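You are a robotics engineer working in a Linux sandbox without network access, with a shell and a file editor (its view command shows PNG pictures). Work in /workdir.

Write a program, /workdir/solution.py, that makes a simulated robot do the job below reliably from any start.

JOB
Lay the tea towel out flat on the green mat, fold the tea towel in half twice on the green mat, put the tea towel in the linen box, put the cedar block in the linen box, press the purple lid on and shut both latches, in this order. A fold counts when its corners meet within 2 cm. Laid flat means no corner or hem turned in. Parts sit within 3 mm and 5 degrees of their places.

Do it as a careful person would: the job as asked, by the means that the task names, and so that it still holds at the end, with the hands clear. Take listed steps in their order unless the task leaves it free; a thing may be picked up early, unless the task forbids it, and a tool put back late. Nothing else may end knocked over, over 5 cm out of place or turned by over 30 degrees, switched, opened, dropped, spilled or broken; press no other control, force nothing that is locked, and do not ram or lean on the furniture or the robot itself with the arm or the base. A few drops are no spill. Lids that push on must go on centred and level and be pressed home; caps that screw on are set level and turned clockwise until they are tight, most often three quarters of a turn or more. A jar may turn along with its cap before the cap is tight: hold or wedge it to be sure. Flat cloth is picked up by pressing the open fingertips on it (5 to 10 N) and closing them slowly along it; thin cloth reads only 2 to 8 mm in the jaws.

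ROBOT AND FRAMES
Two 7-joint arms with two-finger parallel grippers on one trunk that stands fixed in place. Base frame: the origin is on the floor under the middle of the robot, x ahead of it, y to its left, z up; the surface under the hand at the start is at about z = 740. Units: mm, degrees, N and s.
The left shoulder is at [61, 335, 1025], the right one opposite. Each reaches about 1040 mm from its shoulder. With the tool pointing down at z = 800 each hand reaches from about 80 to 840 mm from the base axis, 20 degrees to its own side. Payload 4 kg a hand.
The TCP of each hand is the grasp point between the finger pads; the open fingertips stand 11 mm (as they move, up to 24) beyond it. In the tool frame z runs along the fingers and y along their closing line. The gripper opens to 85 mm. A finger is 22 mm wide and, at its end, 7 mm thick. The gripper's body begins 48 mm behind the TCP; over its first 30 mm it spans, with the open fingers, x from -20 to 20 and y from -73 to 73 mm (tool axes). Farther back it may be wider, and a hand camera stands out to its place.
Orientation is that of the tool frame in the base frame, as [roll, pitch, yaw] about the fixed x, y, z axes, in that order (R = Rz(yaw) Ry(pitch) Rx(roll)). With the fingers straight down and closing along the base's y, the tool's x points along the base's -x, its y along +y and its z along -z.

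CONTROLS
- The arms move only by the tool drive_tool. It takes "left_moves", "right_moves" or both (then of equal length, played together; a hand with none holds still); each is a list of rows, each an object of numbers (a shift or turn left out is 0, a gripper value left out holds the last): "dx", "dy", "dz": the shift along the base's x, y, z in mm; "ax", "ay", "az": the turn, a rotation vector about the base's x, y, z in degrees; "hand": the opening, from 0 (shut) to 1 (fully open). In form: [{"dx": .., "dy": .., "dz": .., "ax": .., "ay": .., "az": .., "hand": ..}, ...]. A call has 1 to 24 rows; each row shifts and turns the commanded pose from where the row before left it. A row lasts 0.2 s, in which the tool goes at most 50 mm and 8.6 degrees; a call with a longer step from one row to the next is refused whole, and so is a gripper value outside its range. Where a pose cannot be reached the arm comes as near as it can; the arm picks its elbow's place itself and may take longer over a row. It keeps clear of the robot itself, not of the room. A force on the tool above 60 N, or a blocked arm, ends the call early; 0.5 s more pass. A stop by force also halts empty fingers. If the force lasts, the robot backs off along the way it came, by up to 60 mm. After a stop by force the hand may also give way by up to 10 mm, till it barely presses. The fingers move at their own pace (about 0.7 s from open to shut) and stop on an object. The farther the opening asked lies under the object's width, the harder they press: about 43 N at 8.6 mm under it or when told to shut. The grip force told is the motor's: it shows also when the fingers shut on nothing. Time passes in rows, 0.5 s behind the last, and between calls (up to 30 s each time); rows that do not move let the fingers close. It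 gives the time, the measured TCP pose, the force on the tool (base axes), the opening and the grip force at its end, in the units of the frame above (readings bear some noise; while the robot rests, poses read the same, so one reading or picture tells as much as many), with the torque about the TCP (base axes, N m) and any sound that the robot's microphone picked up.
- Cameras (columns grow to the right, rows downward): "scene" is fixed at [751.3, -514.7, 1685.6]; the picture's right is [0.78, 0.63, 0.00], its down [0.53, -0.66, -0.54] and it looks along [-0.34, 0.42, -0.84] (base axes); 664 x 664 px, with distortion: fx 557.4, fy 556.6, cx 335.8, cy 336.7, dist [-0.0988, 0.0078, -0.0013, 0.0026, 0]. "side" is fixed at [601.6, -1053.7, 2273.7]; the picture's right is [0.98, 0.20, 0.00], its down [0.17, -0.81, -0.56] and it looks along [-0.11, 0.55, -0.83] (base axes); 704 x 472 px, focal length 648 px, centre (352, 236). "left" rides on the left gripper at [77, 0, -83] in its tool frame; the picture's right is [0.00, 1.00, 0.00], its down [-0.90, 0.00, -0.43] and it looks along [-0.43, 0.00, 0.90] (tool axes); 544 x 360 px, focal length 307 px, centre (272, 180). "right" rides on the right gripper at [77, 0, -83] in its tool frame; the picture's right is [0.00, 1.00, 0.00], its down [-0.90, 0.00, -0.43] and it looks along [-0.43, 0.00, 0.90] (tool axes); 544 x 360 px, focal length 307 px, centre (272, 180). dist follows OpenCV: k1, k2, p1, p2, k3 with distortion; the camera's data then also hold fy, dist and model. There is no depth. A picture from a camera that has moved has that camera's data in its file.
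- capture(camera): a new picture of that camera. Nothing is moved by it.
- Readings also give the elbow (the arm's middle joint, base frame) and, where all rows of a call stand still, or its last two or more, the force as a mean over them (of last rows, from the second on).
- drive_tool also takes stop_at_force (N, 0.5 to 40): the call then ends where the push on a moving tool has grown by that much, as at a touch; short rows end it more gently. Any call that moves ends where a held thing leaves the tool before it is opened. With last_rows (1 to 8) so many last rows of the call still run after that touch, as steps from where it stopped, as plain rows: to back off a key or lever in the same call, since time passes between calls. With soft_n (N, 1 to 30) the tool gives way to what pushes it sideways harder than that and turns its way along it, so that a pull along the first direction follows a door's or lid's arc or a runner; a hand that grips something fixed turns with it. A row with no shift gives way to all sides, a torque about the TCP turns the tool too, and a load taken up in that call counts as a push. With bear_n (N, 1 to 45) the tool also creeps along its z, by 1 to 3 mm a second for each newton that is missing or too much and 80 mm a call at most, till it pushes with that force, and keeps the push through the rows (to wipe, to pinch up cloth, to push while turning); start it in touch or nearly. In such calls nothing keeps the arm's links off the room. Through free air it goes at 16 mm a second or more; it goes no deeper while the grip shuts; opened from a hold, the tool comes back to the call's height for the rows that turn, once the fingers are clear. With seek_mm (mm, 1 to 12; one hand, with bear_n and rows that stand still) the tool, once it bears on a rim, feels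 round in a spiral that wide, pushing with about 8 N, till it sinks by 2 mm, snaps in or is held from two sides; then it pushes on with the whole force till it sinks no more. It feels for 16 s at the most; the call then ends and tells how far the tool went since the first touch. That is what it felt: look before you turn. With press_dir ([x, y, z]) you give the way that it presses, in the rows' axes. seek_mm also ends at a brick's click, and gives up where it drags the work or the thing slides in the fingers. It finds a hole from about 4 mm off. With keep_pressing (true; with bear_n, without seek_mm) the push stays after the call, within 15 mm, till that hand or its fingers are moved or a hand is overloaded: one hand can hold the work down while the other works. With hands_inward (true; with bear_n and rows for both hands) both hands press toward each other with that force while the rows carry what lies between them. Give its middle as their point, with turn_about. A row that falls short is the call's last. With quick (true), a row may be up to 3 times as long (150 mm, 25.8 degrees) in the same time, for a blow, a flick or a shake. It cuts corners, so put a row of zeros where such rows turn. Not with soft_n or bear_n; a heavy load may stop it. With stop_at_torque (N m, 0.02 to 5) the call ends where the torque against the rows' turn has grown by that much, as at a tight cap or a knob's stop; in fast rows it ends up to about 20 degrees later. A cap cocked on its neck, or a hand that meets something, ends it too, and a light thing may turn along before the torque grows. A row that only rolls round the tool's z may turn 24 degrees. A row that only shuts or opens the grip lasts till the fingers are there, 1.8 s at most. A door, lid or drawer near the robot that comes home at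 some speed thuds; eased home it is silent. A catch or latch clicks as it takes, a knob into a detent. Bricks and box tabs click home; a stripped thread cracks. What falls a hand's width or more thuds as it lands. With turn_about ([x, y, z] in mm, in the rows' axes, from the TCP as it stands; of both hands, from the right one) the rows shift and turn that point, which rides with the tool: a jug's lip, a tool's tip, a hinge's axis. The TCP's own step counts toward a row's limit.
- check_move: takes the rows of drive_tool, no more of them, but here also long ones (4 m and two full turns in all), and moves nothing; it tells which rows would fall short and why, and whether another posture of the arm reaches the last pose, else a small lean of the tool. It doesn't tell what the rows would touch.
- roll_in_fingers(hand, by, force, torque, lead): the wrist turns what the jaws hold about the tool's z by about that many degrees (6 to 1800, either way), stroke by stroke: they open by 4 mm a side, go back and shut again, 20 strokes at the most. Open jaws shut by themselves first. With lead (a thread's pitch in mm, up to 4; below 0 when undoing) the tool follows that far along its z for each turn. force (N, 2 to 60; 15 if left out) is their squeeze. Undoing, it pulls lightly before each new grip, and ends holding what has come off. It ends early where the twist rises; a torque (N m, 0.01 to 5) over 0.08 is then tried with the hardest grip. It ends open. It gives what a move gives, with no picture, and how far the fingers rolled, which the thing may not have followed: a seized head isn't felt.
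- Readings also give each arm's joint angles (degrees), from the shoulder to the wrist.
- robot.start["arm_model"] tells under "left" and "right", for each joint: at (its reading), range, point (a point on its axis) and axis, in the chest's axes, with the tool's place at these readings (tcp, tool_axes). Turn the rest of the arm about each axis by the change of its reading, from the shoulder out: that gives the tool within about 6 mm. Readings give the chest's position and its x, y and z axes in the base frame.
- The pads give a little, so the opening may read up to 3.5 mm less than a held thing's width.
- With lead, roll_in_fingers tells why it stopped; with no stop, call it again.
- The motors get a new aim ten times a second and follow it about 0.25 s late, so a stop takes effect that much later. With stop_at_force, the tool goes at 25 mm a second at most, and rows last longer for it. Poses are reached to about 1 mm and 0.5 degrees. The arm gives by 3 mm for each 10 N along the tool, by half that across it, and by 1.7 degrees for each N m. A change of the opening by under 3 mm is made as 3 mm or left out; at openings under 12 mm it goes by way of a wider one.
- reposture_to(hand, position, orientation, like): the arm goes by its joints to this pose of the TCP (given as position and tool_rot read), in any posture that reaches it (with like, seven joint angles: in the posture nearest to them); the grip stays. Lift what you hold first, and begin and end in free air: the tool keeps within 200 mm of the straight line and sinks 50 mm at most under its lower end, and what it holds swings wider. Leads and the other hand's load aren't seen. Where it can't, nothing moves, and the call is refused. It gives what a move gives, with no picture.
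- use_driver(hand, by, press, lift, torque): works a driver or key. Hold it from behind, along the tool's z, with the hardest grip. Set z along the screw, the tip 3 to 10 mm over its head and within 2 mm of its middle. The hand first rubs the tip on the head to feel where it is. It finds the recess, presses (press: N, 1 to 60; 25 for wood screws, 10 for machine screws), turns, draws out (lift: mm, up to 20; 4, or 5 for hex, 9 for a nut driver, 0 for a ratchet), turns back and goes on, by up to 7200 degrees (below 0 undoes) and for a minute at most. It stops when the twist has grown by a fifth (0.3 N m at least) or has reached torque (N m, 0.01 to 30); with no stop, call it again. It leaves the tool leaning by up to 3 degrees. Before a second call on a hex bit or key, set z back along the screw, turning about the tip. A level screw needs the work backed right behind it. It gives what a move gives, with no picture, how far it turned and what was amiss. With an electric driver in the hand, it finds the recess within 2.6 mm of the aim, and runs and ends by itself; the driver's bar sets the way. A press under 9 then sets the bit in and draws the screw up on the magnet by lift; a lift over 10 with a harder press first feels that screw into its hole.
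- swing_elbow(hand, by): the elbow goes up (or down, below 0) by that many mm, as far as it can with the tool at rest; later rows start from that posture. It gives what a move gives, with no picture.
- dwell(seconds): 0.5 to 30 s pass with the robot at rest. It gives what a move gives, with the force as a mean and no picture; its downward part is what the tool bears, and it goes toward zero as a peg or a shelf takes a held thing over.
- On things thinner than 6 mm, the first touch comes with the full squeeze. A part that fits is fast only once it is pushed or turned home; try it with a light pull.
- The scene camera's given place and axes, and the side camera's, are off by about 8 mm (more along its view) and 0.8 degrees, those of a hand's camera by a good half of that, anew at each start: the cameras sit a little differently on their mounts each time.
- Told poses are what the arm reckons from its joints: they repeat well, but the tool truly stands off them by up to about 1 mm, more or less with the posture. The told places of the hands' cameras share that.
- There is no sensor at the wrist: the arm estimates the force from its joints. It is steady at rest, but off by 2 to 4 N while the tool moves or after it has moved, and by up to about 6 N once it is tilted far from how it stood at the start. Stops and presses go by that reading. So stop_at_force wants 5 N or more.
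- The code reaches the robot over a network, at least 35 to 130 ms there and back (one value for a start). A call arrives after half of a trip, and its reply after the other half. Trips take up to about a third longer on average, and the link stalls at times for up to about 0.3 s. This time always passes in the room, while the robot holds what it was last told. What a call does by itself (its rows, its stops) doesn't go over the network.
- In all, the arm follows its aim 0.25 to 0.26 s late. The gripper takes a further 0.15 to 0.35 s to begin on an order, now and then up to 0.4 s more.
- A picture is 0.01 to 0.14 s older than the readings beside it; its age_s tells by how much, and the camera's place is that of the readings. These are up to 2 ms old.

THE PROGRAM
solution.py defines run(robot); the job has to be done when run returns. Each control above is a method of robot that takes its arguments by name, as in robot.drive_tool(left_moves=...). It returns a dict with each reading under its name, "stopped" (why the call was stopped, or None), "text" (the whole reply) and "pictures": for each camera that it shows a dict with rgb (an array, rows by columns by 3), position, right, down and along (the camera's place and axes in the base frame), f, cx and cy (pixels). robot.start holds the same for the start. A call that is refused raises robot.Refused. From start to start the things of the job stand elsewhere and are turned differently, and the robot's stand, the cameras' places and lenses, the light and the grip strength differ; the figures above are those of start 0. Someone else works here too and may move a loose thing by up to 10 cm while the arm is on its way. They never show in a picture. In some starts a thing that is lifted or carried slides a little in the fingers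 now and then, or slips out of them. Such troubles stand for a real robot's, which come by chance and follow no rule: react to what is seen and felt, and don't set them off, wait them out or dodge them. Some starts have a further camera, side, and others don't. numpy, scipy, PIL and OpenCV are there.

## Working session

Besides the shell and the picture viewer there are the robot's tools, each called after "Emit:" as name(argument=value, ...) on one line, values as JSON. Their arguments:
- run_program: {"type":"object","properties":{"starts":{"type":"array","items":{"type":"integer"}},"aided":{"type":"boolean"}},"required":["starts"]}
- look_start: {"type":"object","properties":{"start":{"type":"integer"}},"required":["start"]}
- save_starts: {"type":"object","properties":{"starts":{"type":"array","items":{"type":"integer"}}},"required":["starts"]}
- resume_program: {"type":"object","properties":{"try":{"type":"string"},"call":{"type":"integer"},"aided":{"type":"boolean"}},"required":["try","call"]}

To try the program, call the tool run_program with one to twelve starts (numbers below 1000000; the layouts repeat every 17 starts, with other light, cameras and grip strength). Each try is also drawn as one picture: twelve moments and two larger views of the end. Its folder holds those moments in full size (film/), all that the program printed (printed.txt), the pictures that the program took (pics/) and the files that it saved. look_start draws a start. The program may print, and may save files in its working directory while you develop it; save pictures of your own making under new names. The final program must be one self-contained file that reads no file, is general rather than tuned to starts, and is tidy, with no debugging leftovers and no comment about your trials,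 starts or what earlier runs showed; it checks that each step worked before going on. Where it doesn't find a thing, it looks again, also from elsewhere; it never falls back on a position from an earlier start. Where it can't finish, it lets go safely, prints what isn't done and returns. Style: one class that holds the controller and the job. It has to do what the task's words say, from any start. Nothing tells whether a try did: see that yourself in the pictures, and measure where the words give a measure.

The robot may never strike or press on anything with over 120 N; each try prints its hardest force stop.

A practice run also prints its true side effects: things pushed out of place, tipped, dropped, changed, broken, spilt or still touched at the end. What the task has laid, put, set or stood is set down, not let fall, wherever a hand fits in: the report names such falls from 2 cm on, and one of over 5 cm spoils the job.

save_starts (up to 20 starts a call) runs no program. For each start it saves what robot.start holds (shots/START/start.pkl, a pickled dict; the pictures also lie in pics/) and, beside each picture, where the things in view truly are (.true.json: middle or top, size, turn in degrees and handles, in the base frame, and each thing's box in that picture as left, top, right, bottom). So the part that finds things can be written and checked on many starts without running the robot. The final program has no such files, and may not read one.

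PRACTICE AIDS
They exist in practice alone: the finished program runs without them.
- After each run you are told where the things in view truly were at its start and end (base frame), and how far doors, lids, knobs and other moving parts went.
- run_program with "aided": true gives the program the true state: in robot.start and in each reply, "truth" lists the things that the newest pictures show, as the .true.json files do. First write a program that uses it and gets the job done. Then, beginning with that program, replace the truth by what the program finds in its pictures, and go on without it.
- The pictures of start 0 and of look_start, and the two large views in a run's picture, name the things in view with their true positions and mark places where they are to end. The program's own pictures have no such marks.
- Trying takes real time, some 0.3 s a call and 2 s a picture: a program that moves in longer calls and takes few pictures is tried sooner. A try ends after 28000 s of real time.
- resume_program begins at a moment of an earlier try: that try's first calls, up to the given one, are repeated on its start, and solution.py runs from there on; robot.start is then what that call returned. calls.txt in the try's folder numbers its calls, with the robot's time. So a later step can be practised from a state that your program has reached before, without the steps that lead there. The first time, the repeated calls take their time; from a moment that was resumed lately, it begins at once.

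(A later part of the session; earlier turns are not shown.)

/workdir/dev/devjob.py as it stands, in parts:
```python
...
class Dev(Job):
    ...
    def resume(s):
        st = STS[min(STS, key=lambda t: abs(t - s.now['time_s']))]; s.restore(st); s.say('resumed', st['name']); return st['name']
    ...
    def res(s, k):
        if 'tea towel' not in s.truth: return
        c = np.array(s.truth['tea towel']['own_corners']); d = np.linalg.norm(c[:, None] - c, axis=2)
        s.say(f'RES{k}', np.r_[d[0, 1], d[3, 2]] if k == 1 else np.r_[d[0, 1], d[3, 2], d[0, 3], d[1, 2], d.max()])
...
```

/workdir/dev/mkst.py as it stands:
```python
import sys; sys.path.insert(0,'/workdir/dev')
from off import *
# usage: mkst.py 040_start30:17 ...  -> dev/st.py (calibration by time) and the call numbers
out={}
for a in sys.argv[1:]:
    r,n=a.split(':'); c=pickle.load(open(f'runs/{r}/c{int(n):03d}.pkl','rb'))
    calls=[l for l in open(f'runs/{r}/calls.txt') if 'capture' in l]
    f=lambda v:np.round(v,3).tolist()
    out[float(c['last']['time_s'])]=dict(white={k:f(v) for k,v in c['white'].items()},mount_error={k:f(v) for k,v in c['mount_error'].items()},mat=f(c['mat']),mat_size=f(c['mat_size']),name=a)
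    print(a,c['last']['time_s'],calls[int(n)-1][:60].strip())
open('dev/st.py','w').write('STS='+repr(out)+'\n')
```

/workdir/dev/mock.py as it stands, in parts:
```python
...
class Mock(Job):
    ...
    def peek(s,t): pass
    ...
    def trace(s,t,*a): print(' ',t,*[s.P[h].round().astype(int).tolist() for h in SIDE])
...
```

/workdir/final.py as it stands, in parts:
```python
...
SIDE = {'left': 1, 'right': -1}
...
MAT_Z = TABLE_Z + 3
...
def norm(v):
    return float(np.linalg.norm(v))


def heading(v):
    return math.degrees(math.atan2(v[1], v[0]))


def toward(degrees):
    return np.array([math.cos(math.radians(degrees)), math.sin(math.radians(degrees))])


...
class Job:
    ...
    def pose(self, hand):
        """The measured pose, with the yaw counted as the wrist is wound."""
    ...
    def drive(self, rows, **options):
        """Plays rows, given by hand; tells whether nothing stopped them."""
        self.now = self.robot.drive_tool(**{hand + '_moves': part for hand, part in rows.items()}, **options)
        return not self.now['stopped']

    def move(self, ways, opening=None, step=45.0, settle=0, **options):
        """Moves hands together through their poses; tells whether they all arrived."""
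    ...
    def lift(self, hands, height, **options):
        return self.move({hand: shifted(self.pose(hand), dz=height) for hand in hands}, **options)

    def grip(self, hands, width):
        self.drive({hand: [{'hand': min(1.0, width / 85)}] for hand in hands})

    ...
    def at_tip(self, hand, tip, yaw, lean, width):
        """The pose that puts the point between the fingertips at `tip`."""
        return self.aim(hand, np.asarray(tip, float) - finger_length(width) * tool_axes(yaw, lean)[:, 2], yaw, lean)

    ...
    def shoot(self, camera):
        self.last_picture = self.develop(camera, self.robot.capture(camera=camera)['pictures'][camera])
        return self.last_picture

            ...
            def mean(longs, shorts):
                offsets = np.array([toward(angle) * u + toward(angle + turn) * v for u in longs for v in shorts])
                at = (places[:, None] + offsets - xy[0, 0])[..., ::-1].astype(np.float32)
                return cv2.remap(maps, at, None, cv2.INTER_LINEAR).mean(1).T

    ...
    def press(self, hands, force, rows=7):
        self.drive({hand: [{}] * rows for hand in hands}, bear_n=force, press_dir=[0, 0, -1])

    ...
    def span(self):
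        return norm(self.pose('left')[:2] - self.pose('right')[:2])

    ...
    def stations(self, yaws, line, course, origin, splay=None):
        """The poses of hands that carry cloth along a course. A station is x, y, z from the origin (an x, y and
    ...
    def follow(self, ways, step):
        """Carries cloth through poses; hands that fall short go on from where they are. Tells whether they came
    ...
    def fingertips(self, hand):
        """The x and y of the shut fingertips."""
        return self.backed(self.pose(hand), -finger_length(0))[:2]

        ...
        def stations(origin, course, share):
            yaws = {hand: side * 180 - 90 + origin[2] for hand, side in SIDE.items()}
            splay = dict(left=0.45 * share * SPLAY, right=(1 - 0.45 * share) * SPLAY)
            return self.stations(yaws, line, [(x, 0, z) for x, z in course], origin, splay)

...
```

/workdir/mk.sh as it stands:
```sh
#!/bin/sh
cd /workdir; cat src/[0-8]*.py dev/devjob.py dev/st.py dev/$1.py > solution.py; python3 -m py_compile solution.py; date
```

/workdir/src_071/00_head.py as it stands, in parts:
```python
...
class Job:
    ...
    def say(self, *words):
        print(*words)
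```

```bash
cd /workdir; cat > dev/t_f3.py <<'E'
import sys,glob,re,ast,numpy as np
rows=[]
for run in sys.argv[1:]:
  for d in sorted(glob.glob(f'runs/{run}_start*'),key=lambda d:int(d.split('start')[1])):
    L=open(d+'/log.txt').read().split('\n')
    for k,l in enumerate(L):
        if 'STEP F2 True' in l:
            a=max(j for j in range(k) if 'CHECK [28' in L[j] or 'CHECK [27' in L[j])
            cap=lambda l: np.array(ast.literal_eval(re.search(r'\[\[.*\]\]',l).group(0)))
            c0=cap([l for l in L[:a] if 'look_at_mat' in l][-1]); sp=[l for l in L[a:k] if 'sprung' in l]; c2=cap([l for l in L[k:] if 'look_at_mat' in l][0])
            sw=[l for l in L[a:k] if 'swept' in l][-1]; w=re.findall(r'w=([\d.]+) g=(\d+)',sw)
            P=np.array(ast.literal_eval(re.search(r'L (\[.*?\])',sw).group(1)))
            ll=[l for l in L[a:k] if 'layer_left' in l][-2]; c1=cap(ll); n=int(re.search(r'cap (\d+)',ll).group(1))
            far=np.argsort(-c0[:,0])[:2]; near=np.argsort(c0[:,0])[:2]; far=far[np.argsort(c0[far,2])]
            ref=c2[near].mean(0)
            f=lambda c,ref:' '.join('(%3d,%3d,%3d)'%(*(c[i]-ref),) for i in far)
            ref[2]=744
            s=cap(sp[-1])
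            rows.append((max(s[far,0]-ref[0]),' '.join([d.split('/')[1][:3],d.split('start')[1].rjust(3),'c%-3d'%n,''.join(map(str,far)),'bef',' '.join('(%3d,%2d)'%(c0[i,0]-P[0],c0[i,2]-744) for i in far),'held',f(c1,np.array([P[0]-32+2,P[1],802])),'spr',f(s,ref),'end',f(c2,ref),*[a for a,b in w],'=>',str(int(np.linalg.norm(c2[:,None]-c2,axis=2).max()))])))
for r in sorted(rows): print(r[1].replace('( ','(').replace(', ',','))
E
python3 dev/t_f3.py 069 070 071 072
```

```text
072 121 c55  23 bef (35,4) (29,5) held (-12, 9,-2) (-12,11,-1) spr (-1,-5,17) (-15,-4,11) end (-33,-17,11) (-17,-5, 8) 6.5 5.7 => 39
069  86 c30  23 bef (36,6) (29,15) held (-11, 6, 2) (-9, 6,30) spr ( 2,-7,20) (-10,-3, 2) end (-12,-9,13) (-10,-3, 3) 3.2 4.0 => 20
072 121 c31  23 bef (34,5) (31,6) held (-12, 6,-2) (-12,11,-1) spr ( 4,-5,17) ( 0,-1,21) end (-20,-11,12) (-6, 0,11) 3.1 3.9 => 26
069  92 c29  23 bef (35,6) (16,20) held (-11, 5, 3) (-10, 7,29) spr ( 6,-7,22) (-3, 0, 2) end (-14,-9,16) (-6, 0, 2) 3.2 3.2 => 23
069  93 c29  23 bef (33,6) (29,6) held (-7, 5, 3) (-5, 7, 8) spr ( 6,-4,15) (-2,-4,16) end (-4,-3,11) (-5,-3, 9) 11.5 7.0 => 12
072 127 c79  32 bef (33,0) (35,10) held (-13, 8, 0) (-11,11,18) spr ( 6,-11,16) (-28,-17, 0) end ( 0,-14,19) (-35,-17, 0) 2.9 4.5 => 44
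072 129 c30  23 bef (35,6) (34,8) held (-9, 6, 4) (-8,11, 6) spr ( 6,-1,14) (-2, 3,16) end (-12,-2,11) (-9, 7, 9) 11.2 8.0 => 18
071 114 c47  23 bef (38,3) (35,5) held (-8, 6,10) (-7, 8,25) spr ( 7, 0,10) (-13, 1, 6) end (-15, 0, 4) (-25, 1, 2) 2.8 8.5 => 35
071 116 c31  23 bef (36,0) (35,0) held (-9, 4,-5) (-8,12,-1) spr ( 8,-10,18) ( 3,-4,19) end ( 4,-8,15) (-2,-3,14) 7.6 3.6 => 17
069  84 c40  01 bef (36,2) (24,18) held (-12, 7,-4) (-10, 8,30) spr ( 8,-5,19) (-6,-4, 2) end (-11,-7,13) (-7,-4, 2) 3.0 8.0 => 19
069  88 c29  23 bef (36,2) (27,3) held (-11, 9, 1) (-9,11, 2) spr ( 9,-3,22) (-1, 0,16) end ( 2,-2,13) (-4, 0,13) 6.8 7.2 => 13
071 111 c31  23 bef (37,0) (33,1) held (-12, 8,-5) (-11, 7, 2) spr ( 9,-1,18) ( 3,-2,18) end (-3, 0,12) (-4, 0,11) 5.2 6.5 => 13
071 117 c84  23 bef (38,7) (27,16) held (-7,-4,11) (-7, 1,28) spr (10,-3, 7) (-5,-2, 5) end (-33,-10,-3) (-7,-2, 4) 3.3 8.9 => 37
072 124 c40  23 bef (37,0) (30,14) held (-10, 8,-6) (-7, 5,28) spr (10,-1,14) (-3,-1, 5) end (-11, 2, 7) (-11, 0, 2) 6.8 6.8 => 13
069  91 c33  23 bef (35,0) (26,12) held (-9, 7,-3) (-7, 7,30) spr (10, 3,15) ( 0, 3, 3) end ( 4, 8,11) (-1, 5, 3) 4.5 8.0 => 14
072 123 c28  23 bef (37,0) (31,4) held (-10, 8,-3) (-9,10, 5) spr (10,-7,22) (-1,-6,18) end (-6,-5,15) (-6,-5,12) 7.8 8.1 => 18
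071 108 c34  23 bef (35,0) (31,7) held (-13, 4,-10) (-10, 8,20) spr (11,-3,20) ( 0, 1, 7) end ( 2,-2,16) ( 0, 1, 8) 11.2 8.0 => 16
072 121 c90  23 bef (33,4) (26,4) held (-9, 9, 2) (-8,-4,12) spr ( 8,-5,22) (11,-18,20) end (-6,-2,16) (-7,-7,15) 3.1 4.7 => 17
071 110 c30  23 bef (37,4) (35,5) held (-10,10, 1) (-9, 4, 2) spr (11,-3,17) ( 8,-15,21) end ( 2,-3,10) (-3,-7,11) 9.0 6.2 => 14
069  85 c35  10 bef (34,4) (36,6) held (-10, 3, 5) (-8,14,23) spr (12,-6,13) (-9, 1,11) end ( 3, 1, 6) (-11, 2, 5) 5.9 5.1 => 15
070  99 c40  10 bef (36,2) (39,5) held (-11,-1, 8) (-13, 7,-5) spr (13,-1,17) ( 7, 0,19) end (-15,-1, 7) (-27,-2, 3) 3.3 4.0 => 31
072 130 c82  23 bef (32,8) (24,12) held (-10, 8, 4) (-7, 8,28) spr (13, 0,19) (-1,-4,13) end (-12, 1, 7) (-8, 0, 5) 4.0 7.2 => 13
069  89 c29  23 bef (39,0) (35,1) held (-6, 7,-5) (-6,11,-1) spr (13,-6,23) ( 4,-2,21) end (-11,-4,15) (-8, 2, 9) 9.0 8.6 => 20
071 115 c65  23 bef (36,4) (30,5) held (-9,-2, 0) (-6, 3, 1) spr (13,-8,16) ( 8,-5,23) end (-34,-11, 3) ( 0, 2, 7) 8.8 8.0 => 37
072 126 c29  23 bef (37,5) (29,5) held (-11, 2,-5) (-10, 8,-1) spr (14,-9,23) ( 9, 1,19) end (-14,-3,10) (-5, 3, 6) 6.4 6.4 => 20
070 100 c62  10 bef (33,7) (35,15) held (-11,-4,11) (-10,12,32) spr (15,-7,11) (-3, 7, 1) end (-6, 0, 2) (-6,13, 0) 6.8 2.4 => 17
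070 102 c30  23 bef (36,0) (28,9) held (-11, 7,-5) (-8, 6,29) spr (15,-11,24) (-4,-10, 7) end (-5,-9,10) (-5,-9, 5) 4.0 6.8 => 14
070 103 c30  23 bef (33,3) (26,13) held (-12, 7,-4) (-9,11,30) spr (15,-6,21) (-1, 0,10) end ( 1,-2,15) (-3, 2, 6) 3.5 2.9 => 15
071 115 c31  23 bef (34,0) (28,1) held (-11, 1,-3) (-6, 8,11) spr (15,-3,15) ( 2, 0,14) end (-21,-4, 8) ( 0, 2, 3) 11.2 7.6 => 24
072 119 c29  23 bef (35,0) (34,4) held (-9, 7,-3) (-8, 6, 0) spr (17,-4,23) ( 6,-4,21) end ( 1, 0,19) (-3, 0,14) 5.9 5.5 => 19
070  98 c36  23 bef (36,0) (30,2) held (-8, 1,-6) (-7, 6,-1) spr (18,-18,27) ( 4,-17,28) end (-14,-7,14) (-13,-4, 8) 4.4 3.5 => 31
069  87 c38  23 bef (35,4) (32,5) held (-11, 9,-3) (-9,-2, 9) spr (19,-5,23) (13,-16,17) end (-6,-2,15) (-6,-3,14) 3.5 7.5 => 16
071 118 c29  23 bef (34,0) (30,2) held (-11, 9,-3) (-10,10, 1) spr (20,-1,23) ( 0, 0,13) end (12, 0,20) (-1, 1,11) 5.5 5.9 => 23
072 130 c39  23 bef (34,5) (26,5) held (-10, 5,-1) (-7, 5,27) spr (20, 3,17) (-1,-3,12) end ( 1, 6, 8) (-4,-1,10) 4.0 8.4 => 12
070  97 c30  23 bef (35,0) (31,5) held (-11, 6,-4) (-8, 5,29) spr (21,-6,22) (-6,-9, 7) end ( 8,-5,16) (-7,-8, 6) 3.2 6.8 => 19
071 107 c41  23 bef (34,0) (28,7) held (-10, 6,-6) (-7, 4,27) spr (22,-5,26) (-6,-5,10) end ( 5,-3,19) (-7,-5, 8) 3.2 8.0 => 19
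072 120 c80  23 bef (34,0) (29,11) held (-11, 3,-4) (-9,-5,17) spr (22,-6,24) ( 1,-8,16) end (-3,-3,18) (-4,-4, 2) 4.1 7.1 => 18
069  83 c46  23 bef (34,0) (30,9) held (-12, 8,-3) (-9, 8,30) spr (23,-3,24) (-4,-2, 6) end ( 0,-1,17) (-6, 0, 5) 3.2 10.4 => 17
069  94 c29  23 bef (37,0) (35,1) held (-9, 6,-3) (-9, 5, 2) spr (23,-4,25) ( 2,-7,18) end ( 4,-4,17) (-1,-5,14) 8.4 8.8 => 16
072 125 c31  23 bef (34,0) (27,13) held (-8, 8,-1) (-5, 5,31) spr (24,-6,28) ( 0,-4,14) end (-5,-5,12) (-1,-1, 8) 6.5 6.8 => 14
072 129 c64  01 bef (34,0) (28,12) held (-12, 6,-4) (-10, 6,28) spr (24,-13,24) (-5,-4, 5) end ( 3, 1,17) (-6, 0, 4) 4.8 4.8 => 17
072 128 c30  23 bef (36,5) (34,5) held (-12, 7, 4) (-11,-6,13) spr (29, 1,17) (10,-14,15) end (-11,-1,14) (-12,-3,13) 3.2 6.8 => 19
072 128 c63  23 bef (36,4) (27,9) held (-12, 5, 2) (-11, 6, 0) spr (31,-4,17) (-3,-9,16) end (-16,-9, 8) (-12,-5, 7) 3.5 6.5 => 21
070 106 c41  23 bef (36,5) (33,5) held (-8, 8, 2) (-7, 9, 1) spr (34, 2,15) ( 9,-2,17) end (20, 2,10) ( 5,-2,14) 6.0 8.8 => 23
070 105 c65  23 bef (36,0) (27,17) held (-12,11,-5) (-8, 8,29) spr (34,-7,25) (-3,-5, 8) end ( 1,-3,13) (-4,-5, 6) 3.1 8.1 => 11
070 105 c30  23 bef (34,0) (27,5) held (-12, 3,-5) (-9, 4,31) spr (41, 0,11) (-1,-2, 7) end ( 5, 1,12) (-8, 2, 4) 4.0 6.5 => 16
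072 125 c83  10 bef (36,0) (34,10) held (-9, 1,-2) (-6, 5,30) spr (43,-9, 7) (-25,-7, 0) end (-32,-5,26) (-42,-8,-3) 7.5 4.5 => 46
071 112 c31  23 bef (36,5) (32,6) held (-9, 7, 1) (-8, 8, 2) spr (46,-3,12) (10,-3,26) end ( 6,-2,11) ( 0, 0,13) 5.3 6.5 => 13
071 117 c51  23 bef (37,5) (29,6) held (-9,-3,11) (-8, 4,28) spr (48, 5, 5) (-1,-6,12) end ( 8, 7, 4) (-5,-2,10) 3.3 8.5 => 16
071 109 c42  23 bef (36,0) (23,20) held (-12, 0,-3) (-9, 6,28) spr (48,-11, 7) (-3,-1, 2) end (-52,-14, 7) (-21, 2, 0) 3.6 2.9 => 56
072 122 c86  23 bef (36,0) (29,16) held (-9, 8,-4) (-7, 9,29) spr (61, 7, 9) (57,-1,35) end (70, 8, 8) (-5,-1, 6) 2.9 3.3 => 75
071 113 c38  23 bef (37,0) (26,17) held (-12, 2,-5) (-10, 8,29) spr (61,-10, 7) (50,-3,29) end (18,-9, 8) ( 6,-1,22) 2.7 3.3 => 28
072 120 c30  23 bef (36,0) (28,10) held (-10, 1,-4) (-8, 5,30) spr (62,-8, 7) (52,-5,33) end (24,-6, 8) (-1,-21,20) 3.7 4.8 => 32
070  95 c31  23 bef (34,4) (27,15) held (-13,11,-4) (-10,13,28) spr (65,-2,12) (-1, 0, 7) end (-25, 0,10) (-17, 9, 2) 3.1 12.9 => 27
070  96 c30  23 bef (35,0) (26,7) held (-3, 2,-17) (-5, 8,12) spr (100,-23, 7) (58,-4,23) end (66,-22, 7) ( 0,-24,25) 12.4 7.1 => 71
072 127 c42  32 bef (31,7) (33,8) held (-7, 8, 8) (35,-49,-58) spr (56,-3, 5) (117,-42,18) end (60,-4, 5) (113,-39,18) 12.0 6.1 => 121
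```

```bash
cd /workdir; python3 dev/mkst.py 072_start120:31 072_start121:56; sed -n 110,120p runs/072_start120/calls.txt | cut -c1-150; grep -n "" runs/072_start121/calls.txt | awk -F: '$1>=125 && $1<=135' | cut -c1-130; grep "layer_left\|sprung" runs/072_start121/log.txt | cut -c1-120; grep -n "capture" runs/072_start121/calls.txt | sed -n '31,33p;55,57p' | cut -c1-80
```

```text
072_start120:31 230.2 112 230.4 s capture
072_start121:56 479.6 250 479.7 s capture
110 230.2 s drive_tool
111 230.2 s capture
112 230.4 s capture
113 234.4 s drive_tool
114 236.2 s drive_tool
115 237.4 s drive_tool
116 237.5 s capture
117 239.4 s drive_tool
118 242.4 s drive_tool
119 243.8 s drive_tool
120 245.8 s swing_elbow
125:125 239.0 s drive_tool
126:126 240.7 s drive_tool
127:127 240.8 s capture
128:128 240.8 s capture
129:129 244.8 s drive_tool
130:130 247.3 s drive_tool
131:131 249.2 s drive_tool
132:132 249.2 s capture
133:133 251.1 s drive_tool
134:134 254.0 s drive_tool
135:135 255.4 s drive_tool
[123s 409r] cap 16 scene sprung [[550,209,749],[561,-138,749],[381,-175,747],[378,220,749]] 0.8 763.0
[157s 509r] cap 20 scene sprung [[274,213,746],[297,-182,745],[569,-167,744],[552,218,744]] 1.0 756.0
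[241s 710r] cap 31 left layer_left [[305,72,748],[307,71,744],[506,68,800],[506,73,801]] 0.4 819.0
[241s 712r] cap 32 right layer_left [[305,72,748],[307,71,744],[506,68,800],[506,73,801]] 0.4 819.0
[249s 762r] cap 33 scene sprung [[305,72,748],[307,71,744],[310,67,761],[306,71,765]] 0.3 766.0
[384s 1231r] cap 41 scene sprung [[576,203,744],[563,-124,744],[314,-180,747],[303,212,751]] 1.0 764.0
[418s 1317r] cap 45 scene sprung [[312,238,744],[305,-157,750],[576,-166,745],[583,223,744]] 1.0 751.0
[480s 1465r] cap 55 left layer_left [[308,75,745],[310,69,744],[506,71,800],[506,73,801]] 0.4 817.0
[480s 1466r] cap 56 right layer_left [[308,75,745],[310,69,744],[506,71,800],[506,73,801]] 0.4 817.0
[486s 1502r] cap 57 scene sprung [[305,73,745],[309,69,744],[306,66,761],[292,67,755]] 0.3 766.0
[623s 1918r] cap 65 scene sprung [[580,213,744],[563,-120,744],[311,-170,751],[328,215,749]] 0.9 769.0
[659s 2015r] cap 69 scene sprung [[328,255,749],[306,-138,748],[576,-148,747],[578,190,744]] 1.0 764.0
[723s 2146r] cap 75 scene sprung [[575,219,744],[550,-163,753],[308,-176,752],[314,203,767]] 1.0 767.0
[768s 2277r] cap 80 scene sprung [[295,229,752],[295,-160,748],[571,-163,744],[567,223,744]] 1.0 754.0
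[838s 2476r] cap 90 left layer_left [[307,71,754],[306,69,744],[509,68,804],[510,55,814]] 0.4 833.0
[838s 2477r] cap 91 right layer_left [[307,71,754],[306,69,744],[509,68,804],[510,55,814]] 0.4 833.0
[845s 2506r] cap 92 scene sprung [[308,71,753],[306,68,744],[314,65,766],[317,52,764]] 0.3 768.0
[878s 2588r] cap 97 left layer_left [[319,-8,815],[336,46,766],[310,-7,838],[298,-7,825]] 0.2 838.0
[878s 2590r] cap 98 right layer_left [[319,-8,815],[336,46,765],[310,-7,838],[298,-7,825]] 0.2 838.0
127:127 240.8 s capture
128:128 240.8 s capture
132:132 249.2 s capture
249:249 479.6 s capture
250:250 479.7 s capture
254:254 486.4 s capture
```

```bash
cd /workdir; cat > dev/e73.py <<'E'
def run(robot):
    s = Dev(robot); s.resume()
    try:
        tips = {h: s.fingertips(h) for h in SIDE}
        angle = heading(tips['left'] - tips['right']) - 90; angle = s.mat[2]
        origin = np.r_[(tips['left'] + tips['right']) / 2 - toward(angle) * 66, angle]
        yaws = {h: s.pose(h)[3] for h in SIDE}; line = (0, s.span())
        s.follow(s.stations(yaws, line, [(35, 0, 76), (0, 0, 80), (-55, 0, 60), (-85, 0, 28), (-95, 0, 12)], origin), 14)
        s.trace('end'); s.peek('end')
        out = -toward(angle); tips = {h: s.fingertips(h) for h in SIDE}
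        def rear(on, z, w):
            return {h: s.at_tip(h, np.r_[tips[h] + out * (on + w / 2), MAT_Z + z], s.pose(h)[3], s.pose(h)[4:], w) for h in SIDE}
        def go(path, step, w):
            ps = [rear(on, z, w) for on, z in path]
            s.move({h: [p[h] for p in ps] for h in SIDE}, step=step)
        s.grip(SIDE, 13)
        steps = [(0, 24), (5, 38), (7, 52), (7, 56), (3, 56)]
        s.drive({h: [{'dx': float(out[0] * on), 'dy': float(out[1] * on), 'dz': -0.8, 'hand': w / 85} for on, w in steps] for h in SIDE})
        s.peek('open')
        go(RISE, 8, 56); s.peek('risen'); s.shoot('left', 'risen')
        go(PAT, 7, 56); s.peek('pat')
        s.lift(SIDE, 60, step=25); s.peek('after'); s.res(2)
        s.shoot('left', 'after')
    except Exception:
        import traceback; s.say(traceback.format_exc()[-400:])
RISE = [(6, 14), (20, 30)]
PAT = [(8, 30), (8, 18), (24, 14), (38, 7)]
E
./mk.sh e73
```

```text
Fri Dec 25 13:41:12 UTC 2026
```

Emit:
resume_program(try="072_start120", call=112, aided=true)

```text
start 120: the program ran to its end; ended at 248 s after 13 calls; force stops 0; side effects: none; picture: runs/073_start120/film.png
truly, at the start (base frame, mm): tea towel middle [680.0, -32.0, 763.0], its own corners [[689.0, 81.0, 742.0], [627.0, -49.0, 741.0], [682.0, -138.0, 741.0], [767.0, 14.0, 742.0]], 20% lying open; green mat top [440.0, 30.0, 743.0], turned -90.0 degrees; linen box top [475.0, -318.0, 744.0], turned -180.0 degrees; cedar block middle [641.0, 254.0, 749.0], turned -107.0 degrees; linen box lid middle [440.0, 388.0, 749.0], turned -180.0 degrees; linen box middle [475.0, -318.0, 775.0], turned -180.0 degrees; linen box left latch middle [639.0, -318.0, 784.0], turned to 118.0 degrees (shut 0.0, open 120.0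); linen box right latch middle [312.0, -318.0, 784.0], turned to 118.0 degrees (shut 0.0, open 120.0); tennis ball middle [700.0, -206.0, 778.0], turned 95.0 degrees; ball dish middle [700.0, -206.0, 755.0], turned -85.0 degrees
truly, at the end (base frame, mm): tea towel middle [365.0, -24.0, 747.0], its own corners [[305.0, 72.0, 745.0], [307.0, 71.0, 744.0], [310.0, 60.0, 763.0], [296.0, 66.0, 744.0]], 26% lying open; green mat top [440.0, 30.0, 743.0], turned -90.0 degrees; linen box top [475.0, -318.0, 744.0], turned -180.0 degrees; cedar block middle [641.0, 254.0, 749.0], turned -107.0 degrees; linen box lid middle [440.0, 388.0, 749.0], turned -180.0 degrees; linen box right latch middle [312.0, -318.0, 784.0], turned to 118.0 degrees (shut 0.0, open 120.0); linen box middle [475.0, -318.0, 775.0], turned -180.0 degrees; linen box left latch middle [639.0, -318.0, 784.0], turned to 118.0 degrees (shut 0.0, open 120.0); tennis ball middle [700.0, -206.0, 778.0], turned 95.0 degrees; ball dish middle [700.0, -206.0, 755.0], turned -85.0 degrees
truly, parts that move: linen box left latch turns from 0 (shut) to 120 (open) degrees: 118 at the start, 118 to 118 on the way, 118 at the end; linen box right latch turns from 0 (shut) to 120 (open) degrees: 118 at the start, 118 to 118 on the way, 118 at the end
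```

```bash
cd /workdir; cut -c1-250 runs/073_start120/log.txt; python3 dev/t_z.py 073 400 4 120:1,2,3,4,5,6,7
```

```text
[230s 0r] resumed 072_start120:31
[234s 14r] end L [345,61,782,90,0,0] z=781.9 F=[1.7,7.5,6.9] w=3.1 g=12 j=[24,38,-26,115,30,32,18] R [341,-88,781,-270,0,0] z=780.9 F=[-4.5,-9.8,6.5] w=4.8 g=27 j=[65,37,35,121,-41,33,-90] 
[234s 16r] cap 1 scene end [[305,70,745],[307,71,744],[346,61,758],[344,64,792]] 0.2 792.0
[242s 36r] cap 2 scene open [[305,71,746],[307,71,744],[355,60,750],[346,64,777]] 0.2 777.0
[244s 42r] cap 3 scene risen [[305,72,745],[307,71,744],[315,59,766],[296,66,744]] 0.3 766.0
[244s 42r] cap 4 left risen [[305,72,745],[307,71,744],[315,59,766],[296,66,744]] 0.3 766.0
[247s 48r] cap 5 scene pat [[305,72,745],[307,71,744],[303,61,750],[295,66,744]] 0.3 763.0
[248s 51r] cap 6 scene after [[305,72,745],[307,71,744],[310,60,763],[296,66,744]] 0.3 763.0
[248s 51r] RES2 [2.4, 24.4, 10.9, 22.2, 24.4]
[248s 52r] cap 7 left after [[305,72,745],[307,71,744],[310,60,763],[296,66,744]] 0.3 763.0
```

View /workdir/v/a.png

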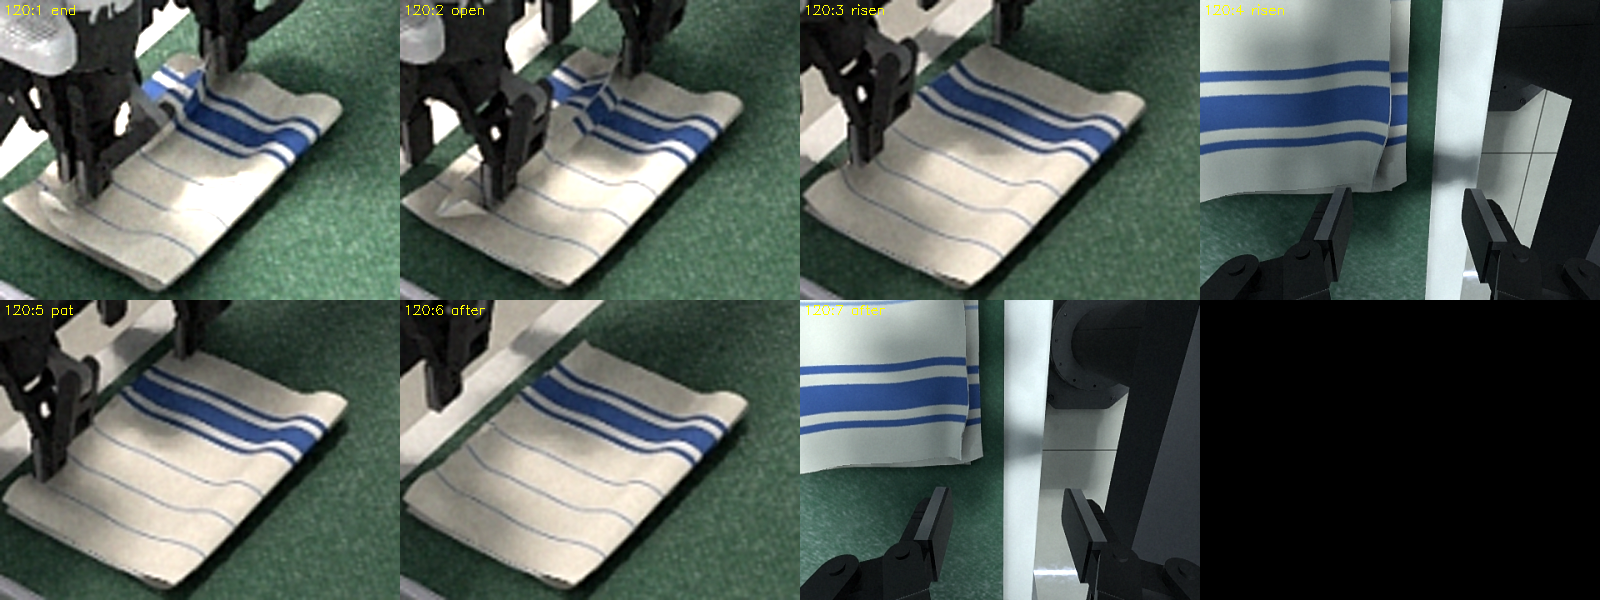

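```bash
cd /workdir; cat runs/073_start120/calls.txt | tail -14; python3 - <<'E'
s=open('dev/e73.py').read()
s=s.replace("(-55, 0, 60), (-85, 0, 28), (-95, 0, 12)","(-55, 2, 60), (-82, 3, 28), (-91, 3, 12)")
s=s.replace("go(PAT, 7, 56); s.peek('pat')","go(PAT, 7, 56); s.peek('pat'); s.press(SIDE, 6, 3); s.trace('pressed'); s.peek('pressed')")
s=s.replace("(24, 14), (38, 7)]","(26, 14), (44, 6), (46, 3)]")
open('dev/e73.py','w').write(s)
E
./mk.sh e73
```

```text
112 230.4 s capture
113 234.4 s drive_tool
114 234.5 s capture
115 240.1 s drive_tool
116 242.1 s drive_tool
117 242.2 s capture
118 243.8 s drive_tool
119 243.9 s capture
120 244.0 s capture
121 246.7 s drive_tool
122 246.8 s capture
123 248.0 s drive_tool
124 248.1 s capture
125 248.2 s capture
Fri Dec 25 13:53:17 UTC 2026
```

Emit:
resume_program(try="072_start120", call=112, aided=true)

```text
start 120: the program ran to its end; ended at 250 s after 15 calls; force stops 0; side effects: none; picture: runs/074_start120/film.png
truly, at the start (base frame, mm): tea towel middle [680.0, -32.0, 763.0], its own corners [[689.0, 81.0, 742.0], [627.0, -49.0, 741.0], [682.0, -138.0, 741.0], [767.0, 14.0, 742.0]], 20% lying open; green mat top [440.0, 30.0, 743.0], turned -90.0 degrees; linen box top [475.0, -318.0, 744.0], turned -180.0 degrees; cedar block middle [641.0, 254.0, 749.0], turned -107.0 degrees; linen box lid middle [440.0, 388.0, 749.0], turned -180.0 degrees; linen box middle [475.0, -318.0, 775.0], turned -180.0 degrees; linen box left latch middle [639.0, -318.0, 784.0], turned to 118.0 degrees (shut 0.0, open 120.0); linen box right latch middle [312.0, -318.0, 784.0], turned to 118.0 degrees (shut 0.0, open 120.0); tennis ball middle [700.0, -206.0, 778.0], turned 95.0 degrees; ball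 dish middle [700.0, -206.0, 755.0], turned -85.0 degrees
truly, at the end (base frame, mm): tea towel middle [367.0, -23.0, 747.0], its own corners [[305.0, 72.0, 745.0], [307.0, 72.0, 744.0], [307.0, 66.0, 762.0], [301.0, 71.0, 746.0]], 27% lying open; green mat top [440.0, 30.0, 743.0], turned -90.0 degrees; linen box top [475.0, -318.0, 744.0], turned -180.0 degrees; cedar block middle [641.0, 254.0, 749.0], turned -107.0 degrees; linen box lid middle [440.0, 388.0, 749.0], turned -180.0 degrees; linen box right latch middle [312.0, -318.0, 784.0], turned to 118.0 degrees (shut 0.0, open 120.0); linen box middle [475.0, -318.0, 775.0], turned -180.0 degrees; linen box left latch middle [639.0, -318.0, 784.0], turned to 118.0 degrees (shut 0.0, open 120.0); tennis ball middle [700.0, -206.0, 778.0], turned 95.0 degrees
truly, parts that move: linen box left latch turns from 0 (shut) to 120 (open) degrees: 118 at the start, 118 to 118 on the way, 118 at the end; linen box right latch turns from 0 (shut) to 120 (open) degrees: 118 at the start, 118 to 118 on the way, 118 at the end
```

```bash
cd /workdir; cut -c1-200 runs/074_start120/log.txt
```

```text
[230s 0r] resumed 072_start120:31
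[234s 15r] end L [349,64,782,90,0,0] z=782.1 F=[1.8,6.9,7.1] w=3.1 g=13 j=[23,38,-26,115,30,32,19] R [345,-85,781,-270,0,0] z=780.9 F=[-2.7,-9.5,5.8] w=4.8 g=26 j=[65,38,36,120,-41,33,-90] 
[234s 17r] cap 1 scene end [[305,70,745],[307,71,744],[349,64,758],[348,68,792]] 0.2 792.0
[242s 41r] cap 2 scene open [[305,70,745],[307,72,744],[358,64,750],[302,70,752]] 0.3 774.0
[244s 47r] cap 3 scene risen [[305,70,745],[307,72,744],[332,63,768],[302,70,752]] 0.3 775.0
[244s 47r] cap 4 left risen [[305,70,745],[307,72,744],[331,63,768],[302,70,752]] 0.3 776.0
[247s 56r] cap 5 scene pat [[305,72,744],[307,72,743],[302,66,746],[300,70,744]] 0.3 759.0
[248s 60r] pressed L [275,65,767,90,0,0] z=767.0 F=[3.5,7.7,5.9] w=56.4 g=1 j=[34,36,-21,125,33,22,7] R [272,-84,766,-271,1,0] z=766.1 F=[1.0,-10.1,6.2] w=57.1 g=2 j=[72,36,31,130,-47,24,-92] 
[248s 61r] cap 6 scene pressed [[305,72,744],[307,72,743],[302,66,745],[300,70,744]] 0.3 759.0
[249s 66r] cap 7 scene after [[305,72,745],[307,72,744],[307,66,762],[301,71,746]] 0.3 762.0
[249s 66r] RES2 [2.2, 17.8, 4.2, 19.0, 19.0]
[249s 67r] cap 8 left after [[305,72,745],[307,72,744],[307,66,762],[301,71,746]] 0.3 762.0
```

```bash
cd /workdir; python3 - <<'E'
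s=open('dev/e73.py').read()
a=s.index("        s.grip(SIDE, 13)"); b=s.index("    except")
s=s[:a]+'''        s.grip(SIDE, 16)
        steps = [(0, 26), (5, 38), (6, 48), (5, 48)]
        s.drive({h: [{'dx': float(out[0] * on), 'dy': float(out[1] * on), 'dz': -0.7, 'hand': w / 85} for on, w in steps] for h in SIDE})
        go([(6, 14), (22, 32), (22, 38)], 8, 48); s.peek('risen')
        go([(2 - 55, 38), (2 - 55, 20)], 25, 48)
        go([(24 - 55, 15), (42 - 55, 6)], 7, 48); s.press(SIDE, 5, 2); s.trace('pressed'); s.peek('pat')
        s.drive({h: [{'hand': 36 / 85, 'dz': 1.0}] for h in SIDE}); s.peek('arched'); s.shoot('left', 'arched')
        s.lift(SIDE, 60, step=25); s.peek('after'); s.res(2)
        s.shoot('left', 'after')
'''+s[b:]
open('dev/e73.py','w').write(s)
E
./mk.sh e73
```

```text
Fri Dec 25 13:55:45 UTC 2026
```

Emit:
resume_program(try="072_start120", call=112, aided=true)

```text
start 120: the program ran to its end; ended at 247 s after 16 calls; force stops 0; side effects: none; picture: runs/075_start120/film.png
truly, at the start (base frame, mm): tea towel middle [680.0, -32.0, 763.0], its own corners [[689.0, 81.0, 742.0], [627.0, -49.0, 741.0], [682.0, -138.0, 741.0], [767.0, 14.0, 742.0]], 20% lying open; green mat top [440.0, 30.0, 743.0], turned -90.0 degrees; linen box top [475.0, -318.0, 744.0], turned -180.0 degrees; cedar block middle [641.0, 254.0, 749.0], turned -107.0 degrees; linen box lid middle [440.0, 388.0, 749.0], turned -180.0 degrees; linen box middle [475.0, -318.0, 775.0], turned -180.0 degrees; linen box left latch middle [639.0, -318.0, 784.0], turned to 118.0 degrees (shut 0.0, open 120.0); linen box right latch middle [312.0, -318.0, 784.0], turned to 118.0 degrees (shut 0.0, open 120.0); tennis ball middle [700.0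, -206.0, 778.0], turned 95.0 degrees; ball dish middle [700.0, -206.0, 755.0], turned -85.0 degrees
truly, at the end (base frame, mm): tea towel middle [367.0, -23.0, 747.0], its own corners [[305.0, 72.0, 745.0], [307.0, 71.0, 744.0], [308.0, 66.0, 757.0], [300.0, 70.0, 745.0]], 27% lying open; green mat top [440.0, 30.0, 743.0], turned -90.0 degrees; linen box top [475.0, -318.0, 744.0], turned -180.0 degrees; cedar block middle [641.0, 254.0, 749.0], turned -107.0 degrees; linen box lid middle [440.0, 388.0, 749.0], turned -180.0 degrees; linen box right latch middle [312.0, -318.0, 784.0], turned to 118.0 degrees (shut 0.0, open 120.0); linen box middle [475.0, -318.0, 775.0], turned -180.0 degrees; linen box left latch middle [639.0, -318.0, 784.0], turned to 118.0 degrees (shut 0.0, open 120.0); tennis ball middle [700.0, -206.0, 778.0], turned 95.0 degrees; ball dish middle [700.0, -206.0, 755.0], turned -85.0 degrees
truly, parts that move: linen box left latch turns from 0 (shut) to 120 (open) degrees: 118 at the start, 118 to 118 on the way, 118 at the end; linen box right latch turns from 0 (shut) to 120 (open) degrees: 118 at the start, 118 to 118 on the way, 118 at the end
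```

```bash
cd /workdir; cut -c1-200 runs/075_start120/log.txt; tail -14 runs/075_start120/calls.txt | tr '\n' ';'; python3 dev/t_z.py 075 400 4 120:2,3,4,5,6,7
```

```text
[230s 0r] resumed 072_start120:31
[234s 16r] end L [349,64,782,90,0,0] z=782.0 F=[2.2,6.6,6.5] w=3.1 g=13 j=[23,38,-26,115,30,32,19] R [346,-85,781,-270,0,0] z=780.8 F=[-3.2,-9.2,6.5] w=4.8 g=26 j=[65,38,35,120,-40,33,-91] 
[234s 18r] cap 1 scene end [[305,70,745],[307,71,744],[350,64,758],[348,67,792]] 0.2 792.0
[239s 37r] cap 2 scene risen [[305,72,745],[307,71,744],[321,64,766],[301,71,745]] 0.3 766.0
[244s 47r] pressed L [338,64,770,90,0,0] z=769.5 F=[3.9,6.3,3.7] w=48.3 g=0 j=[26,39,-24,117,31,29,16] R [335,-85,769,-270,0,0] z=768.8 F=[-3.0,-8.9,4.5] w=49.0 g=1 j=[65,38,33,122,-42,30,-90] 
[244s 49r] cap 3 scene pat [[305,72,745],[307,71,744],[305,65,747],[300,70,745]] 0.3 759.0
[245s 56r] cap 4 scene arched [[305,72,745],[307,71,744],[312,66,747],[300,70,746]] 0.3 760.0
[245s 57r] cap 5 left arched [[305,72,745],[307,71,744],[312,66,747],[300,70,746]] 0.3 760.0
[247s 62r] cap 6 scene after [[305,72,745],[307,71,744],[308,66,757],[300,70,745]] 0.3 759.0
[247s 62r] RES2 [2.4, 15.0, 5.4, 14.0, 15.0]
[247s 63r] cap 7 left after [[305,72,745],[307,71,744],[308,66,757],[300,70,745]] 0.3 759.0
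115 235.5 s drive_tool;116 237.3 s drive_tool;117 239.3 s drive_tool;118 239.4 s capture;119 241.0 s drive_tool;120 243.0 s drive_tool;121 244.0 s drive_tool;122 244.1 s capture;123 245.4 s drive_tool;124 245.5 s capture;125 245.6 s capture;126 246.8 s drive_tool;127 246.9 s capture;128 247.1 s capture;
```

View /workdir/v/a.png

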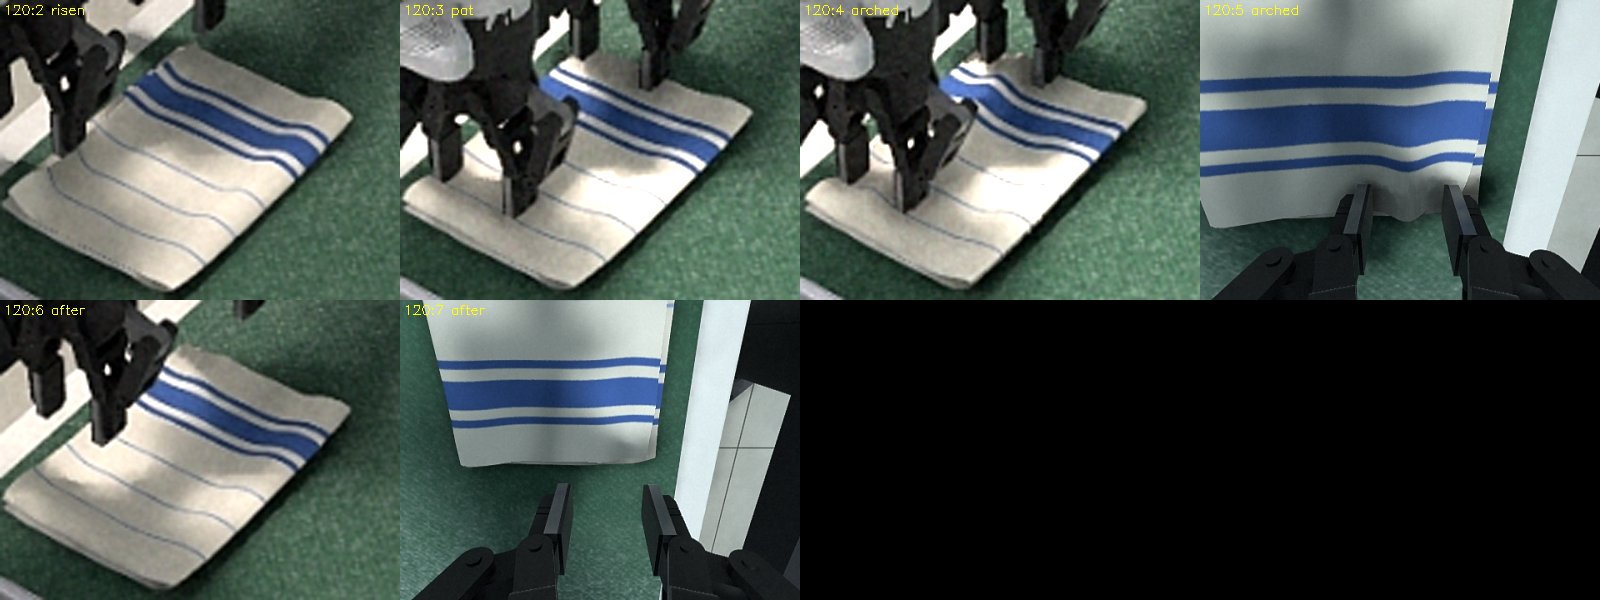

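```bash
cd /workdir; sed -i "s/\[{'hand': 36 \/ 85, 'dz': 1.0}\]/[{'hand': 38 \/ 85}, {'hand': 28 \/ 85, 'dz': 1.0}, {'dz': 1.0}]/; s/s.peek('arched'); s.shoot('left', 'arched')/s.peek('arched')/; s/s.res(2)/s.res(2); s.places['box'] = box = s.mat + [35, -348, 0]; t = s.look_at_mat(); s.say(s.lies_folded(t, TOWEL_SIZE \/ 2))/" dev/e73.py; sed -i "/s.shoot('left', 'after')/d" dev/e73.py; ./mk.sh e73
```

```text
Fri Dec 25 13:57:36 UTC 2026
```

Emit:
resume_program(try="072_start120", call=112, aided=true)

```text
start 120: the program ran to its end; ended at 251 s after 16 calls; force stops 0; side effects: none; picture: runs/076_start120/film.png
truly, at the start (base frame, mm): tea towel middle [680.0, -32.0, 763.0], its own corners [[689.0, 81.0, 742.0], [627.0, -49.0, 741.0], [682.0, -138.0, 741.0], [767.0, 14.0, 742.0]], 20% lying open; green mat top [440.0, 30.0, 743.0], turned -90.0 degrees; linen box top [475.0, -318.0, 744.0], turned -180.0 degrees; cedar block middle [641.0, 254.0, 749.0], turned -107.0 degrees; linen box lid middle [440.0, 388.0, 749.0], turned -180.0 degrees; linen box middle [475.0, -318.0, 775.0], turned -180.0 degrees; linen box left latch middle [639.0, -318.0, 784.0], turned to 118.0 degrees (shut 0.0, open 120.0); linen box right latch middle [312.0, -318.0, 784.0], turned to 118.0 degrees (shut 0.0, open 120.0); tennis ball middle [700.0, -206.0, 778.0], turned 95.0 degrees; ball dish middle [700.0, -206.0, 755.0], turned -85.0 degrees
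truly, at the end (base frame, mm): tea towel middle [367.0, -23.0, 747.0], its own corners [[305.0, 72.0, 745.0], [307.0, 71.0, 744.0], [314.0, 67.0, 752.0], [301.0, 70.0, 745.0]], 27% lying open; green mat top [440.0, 30.0, 743.0], turned -90.0 degrees; linen box top [475.0, -318.0, 744.0], turned -180.0 degrees; cedar block middle [641.0, 254.0, 749.0], turned -107.0 degrees; linen box lid middle [440.0, 388.0, 749.0], turned -180.0 degrees; linen box middle [475.0, -318.0, 775.0], turned -180.0 degrees; linen box right latch middle [312.0, -318.0, 784.0], turned to 118.0 degrees (shut 0.0, open 120.0); yellow t-shirt middle [775.0, -584.0, 776.0], its own corners (two of the hem, then the upper outer ends) [[706.0, -586.0, 745.0], [763.0, -584.0, 745.0], [803.0, -681.0, 745.0], [714.0, -505.0, 750.0]], the middle of its top edge [882.0, -599.0, 746.0], 21% lying open; linen box left latch middle [639.0, -318.0, 784.0], turned to 118.0 degrees (shut 0.0, open 120.0); wash basket middle [780.0, -595.0, 777.0], turned -90.0 degrees
truly, parts that move: linen box left latch turns from 0 (shut) to 120 (open) degrees: 118 at the start, 118 to 118 on the way, 118 at the end; linen box right latch turns from 0 (shut) to 120 (open) degrees: 118 at the start, 118 to 118 on the way, 118 at the end
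```

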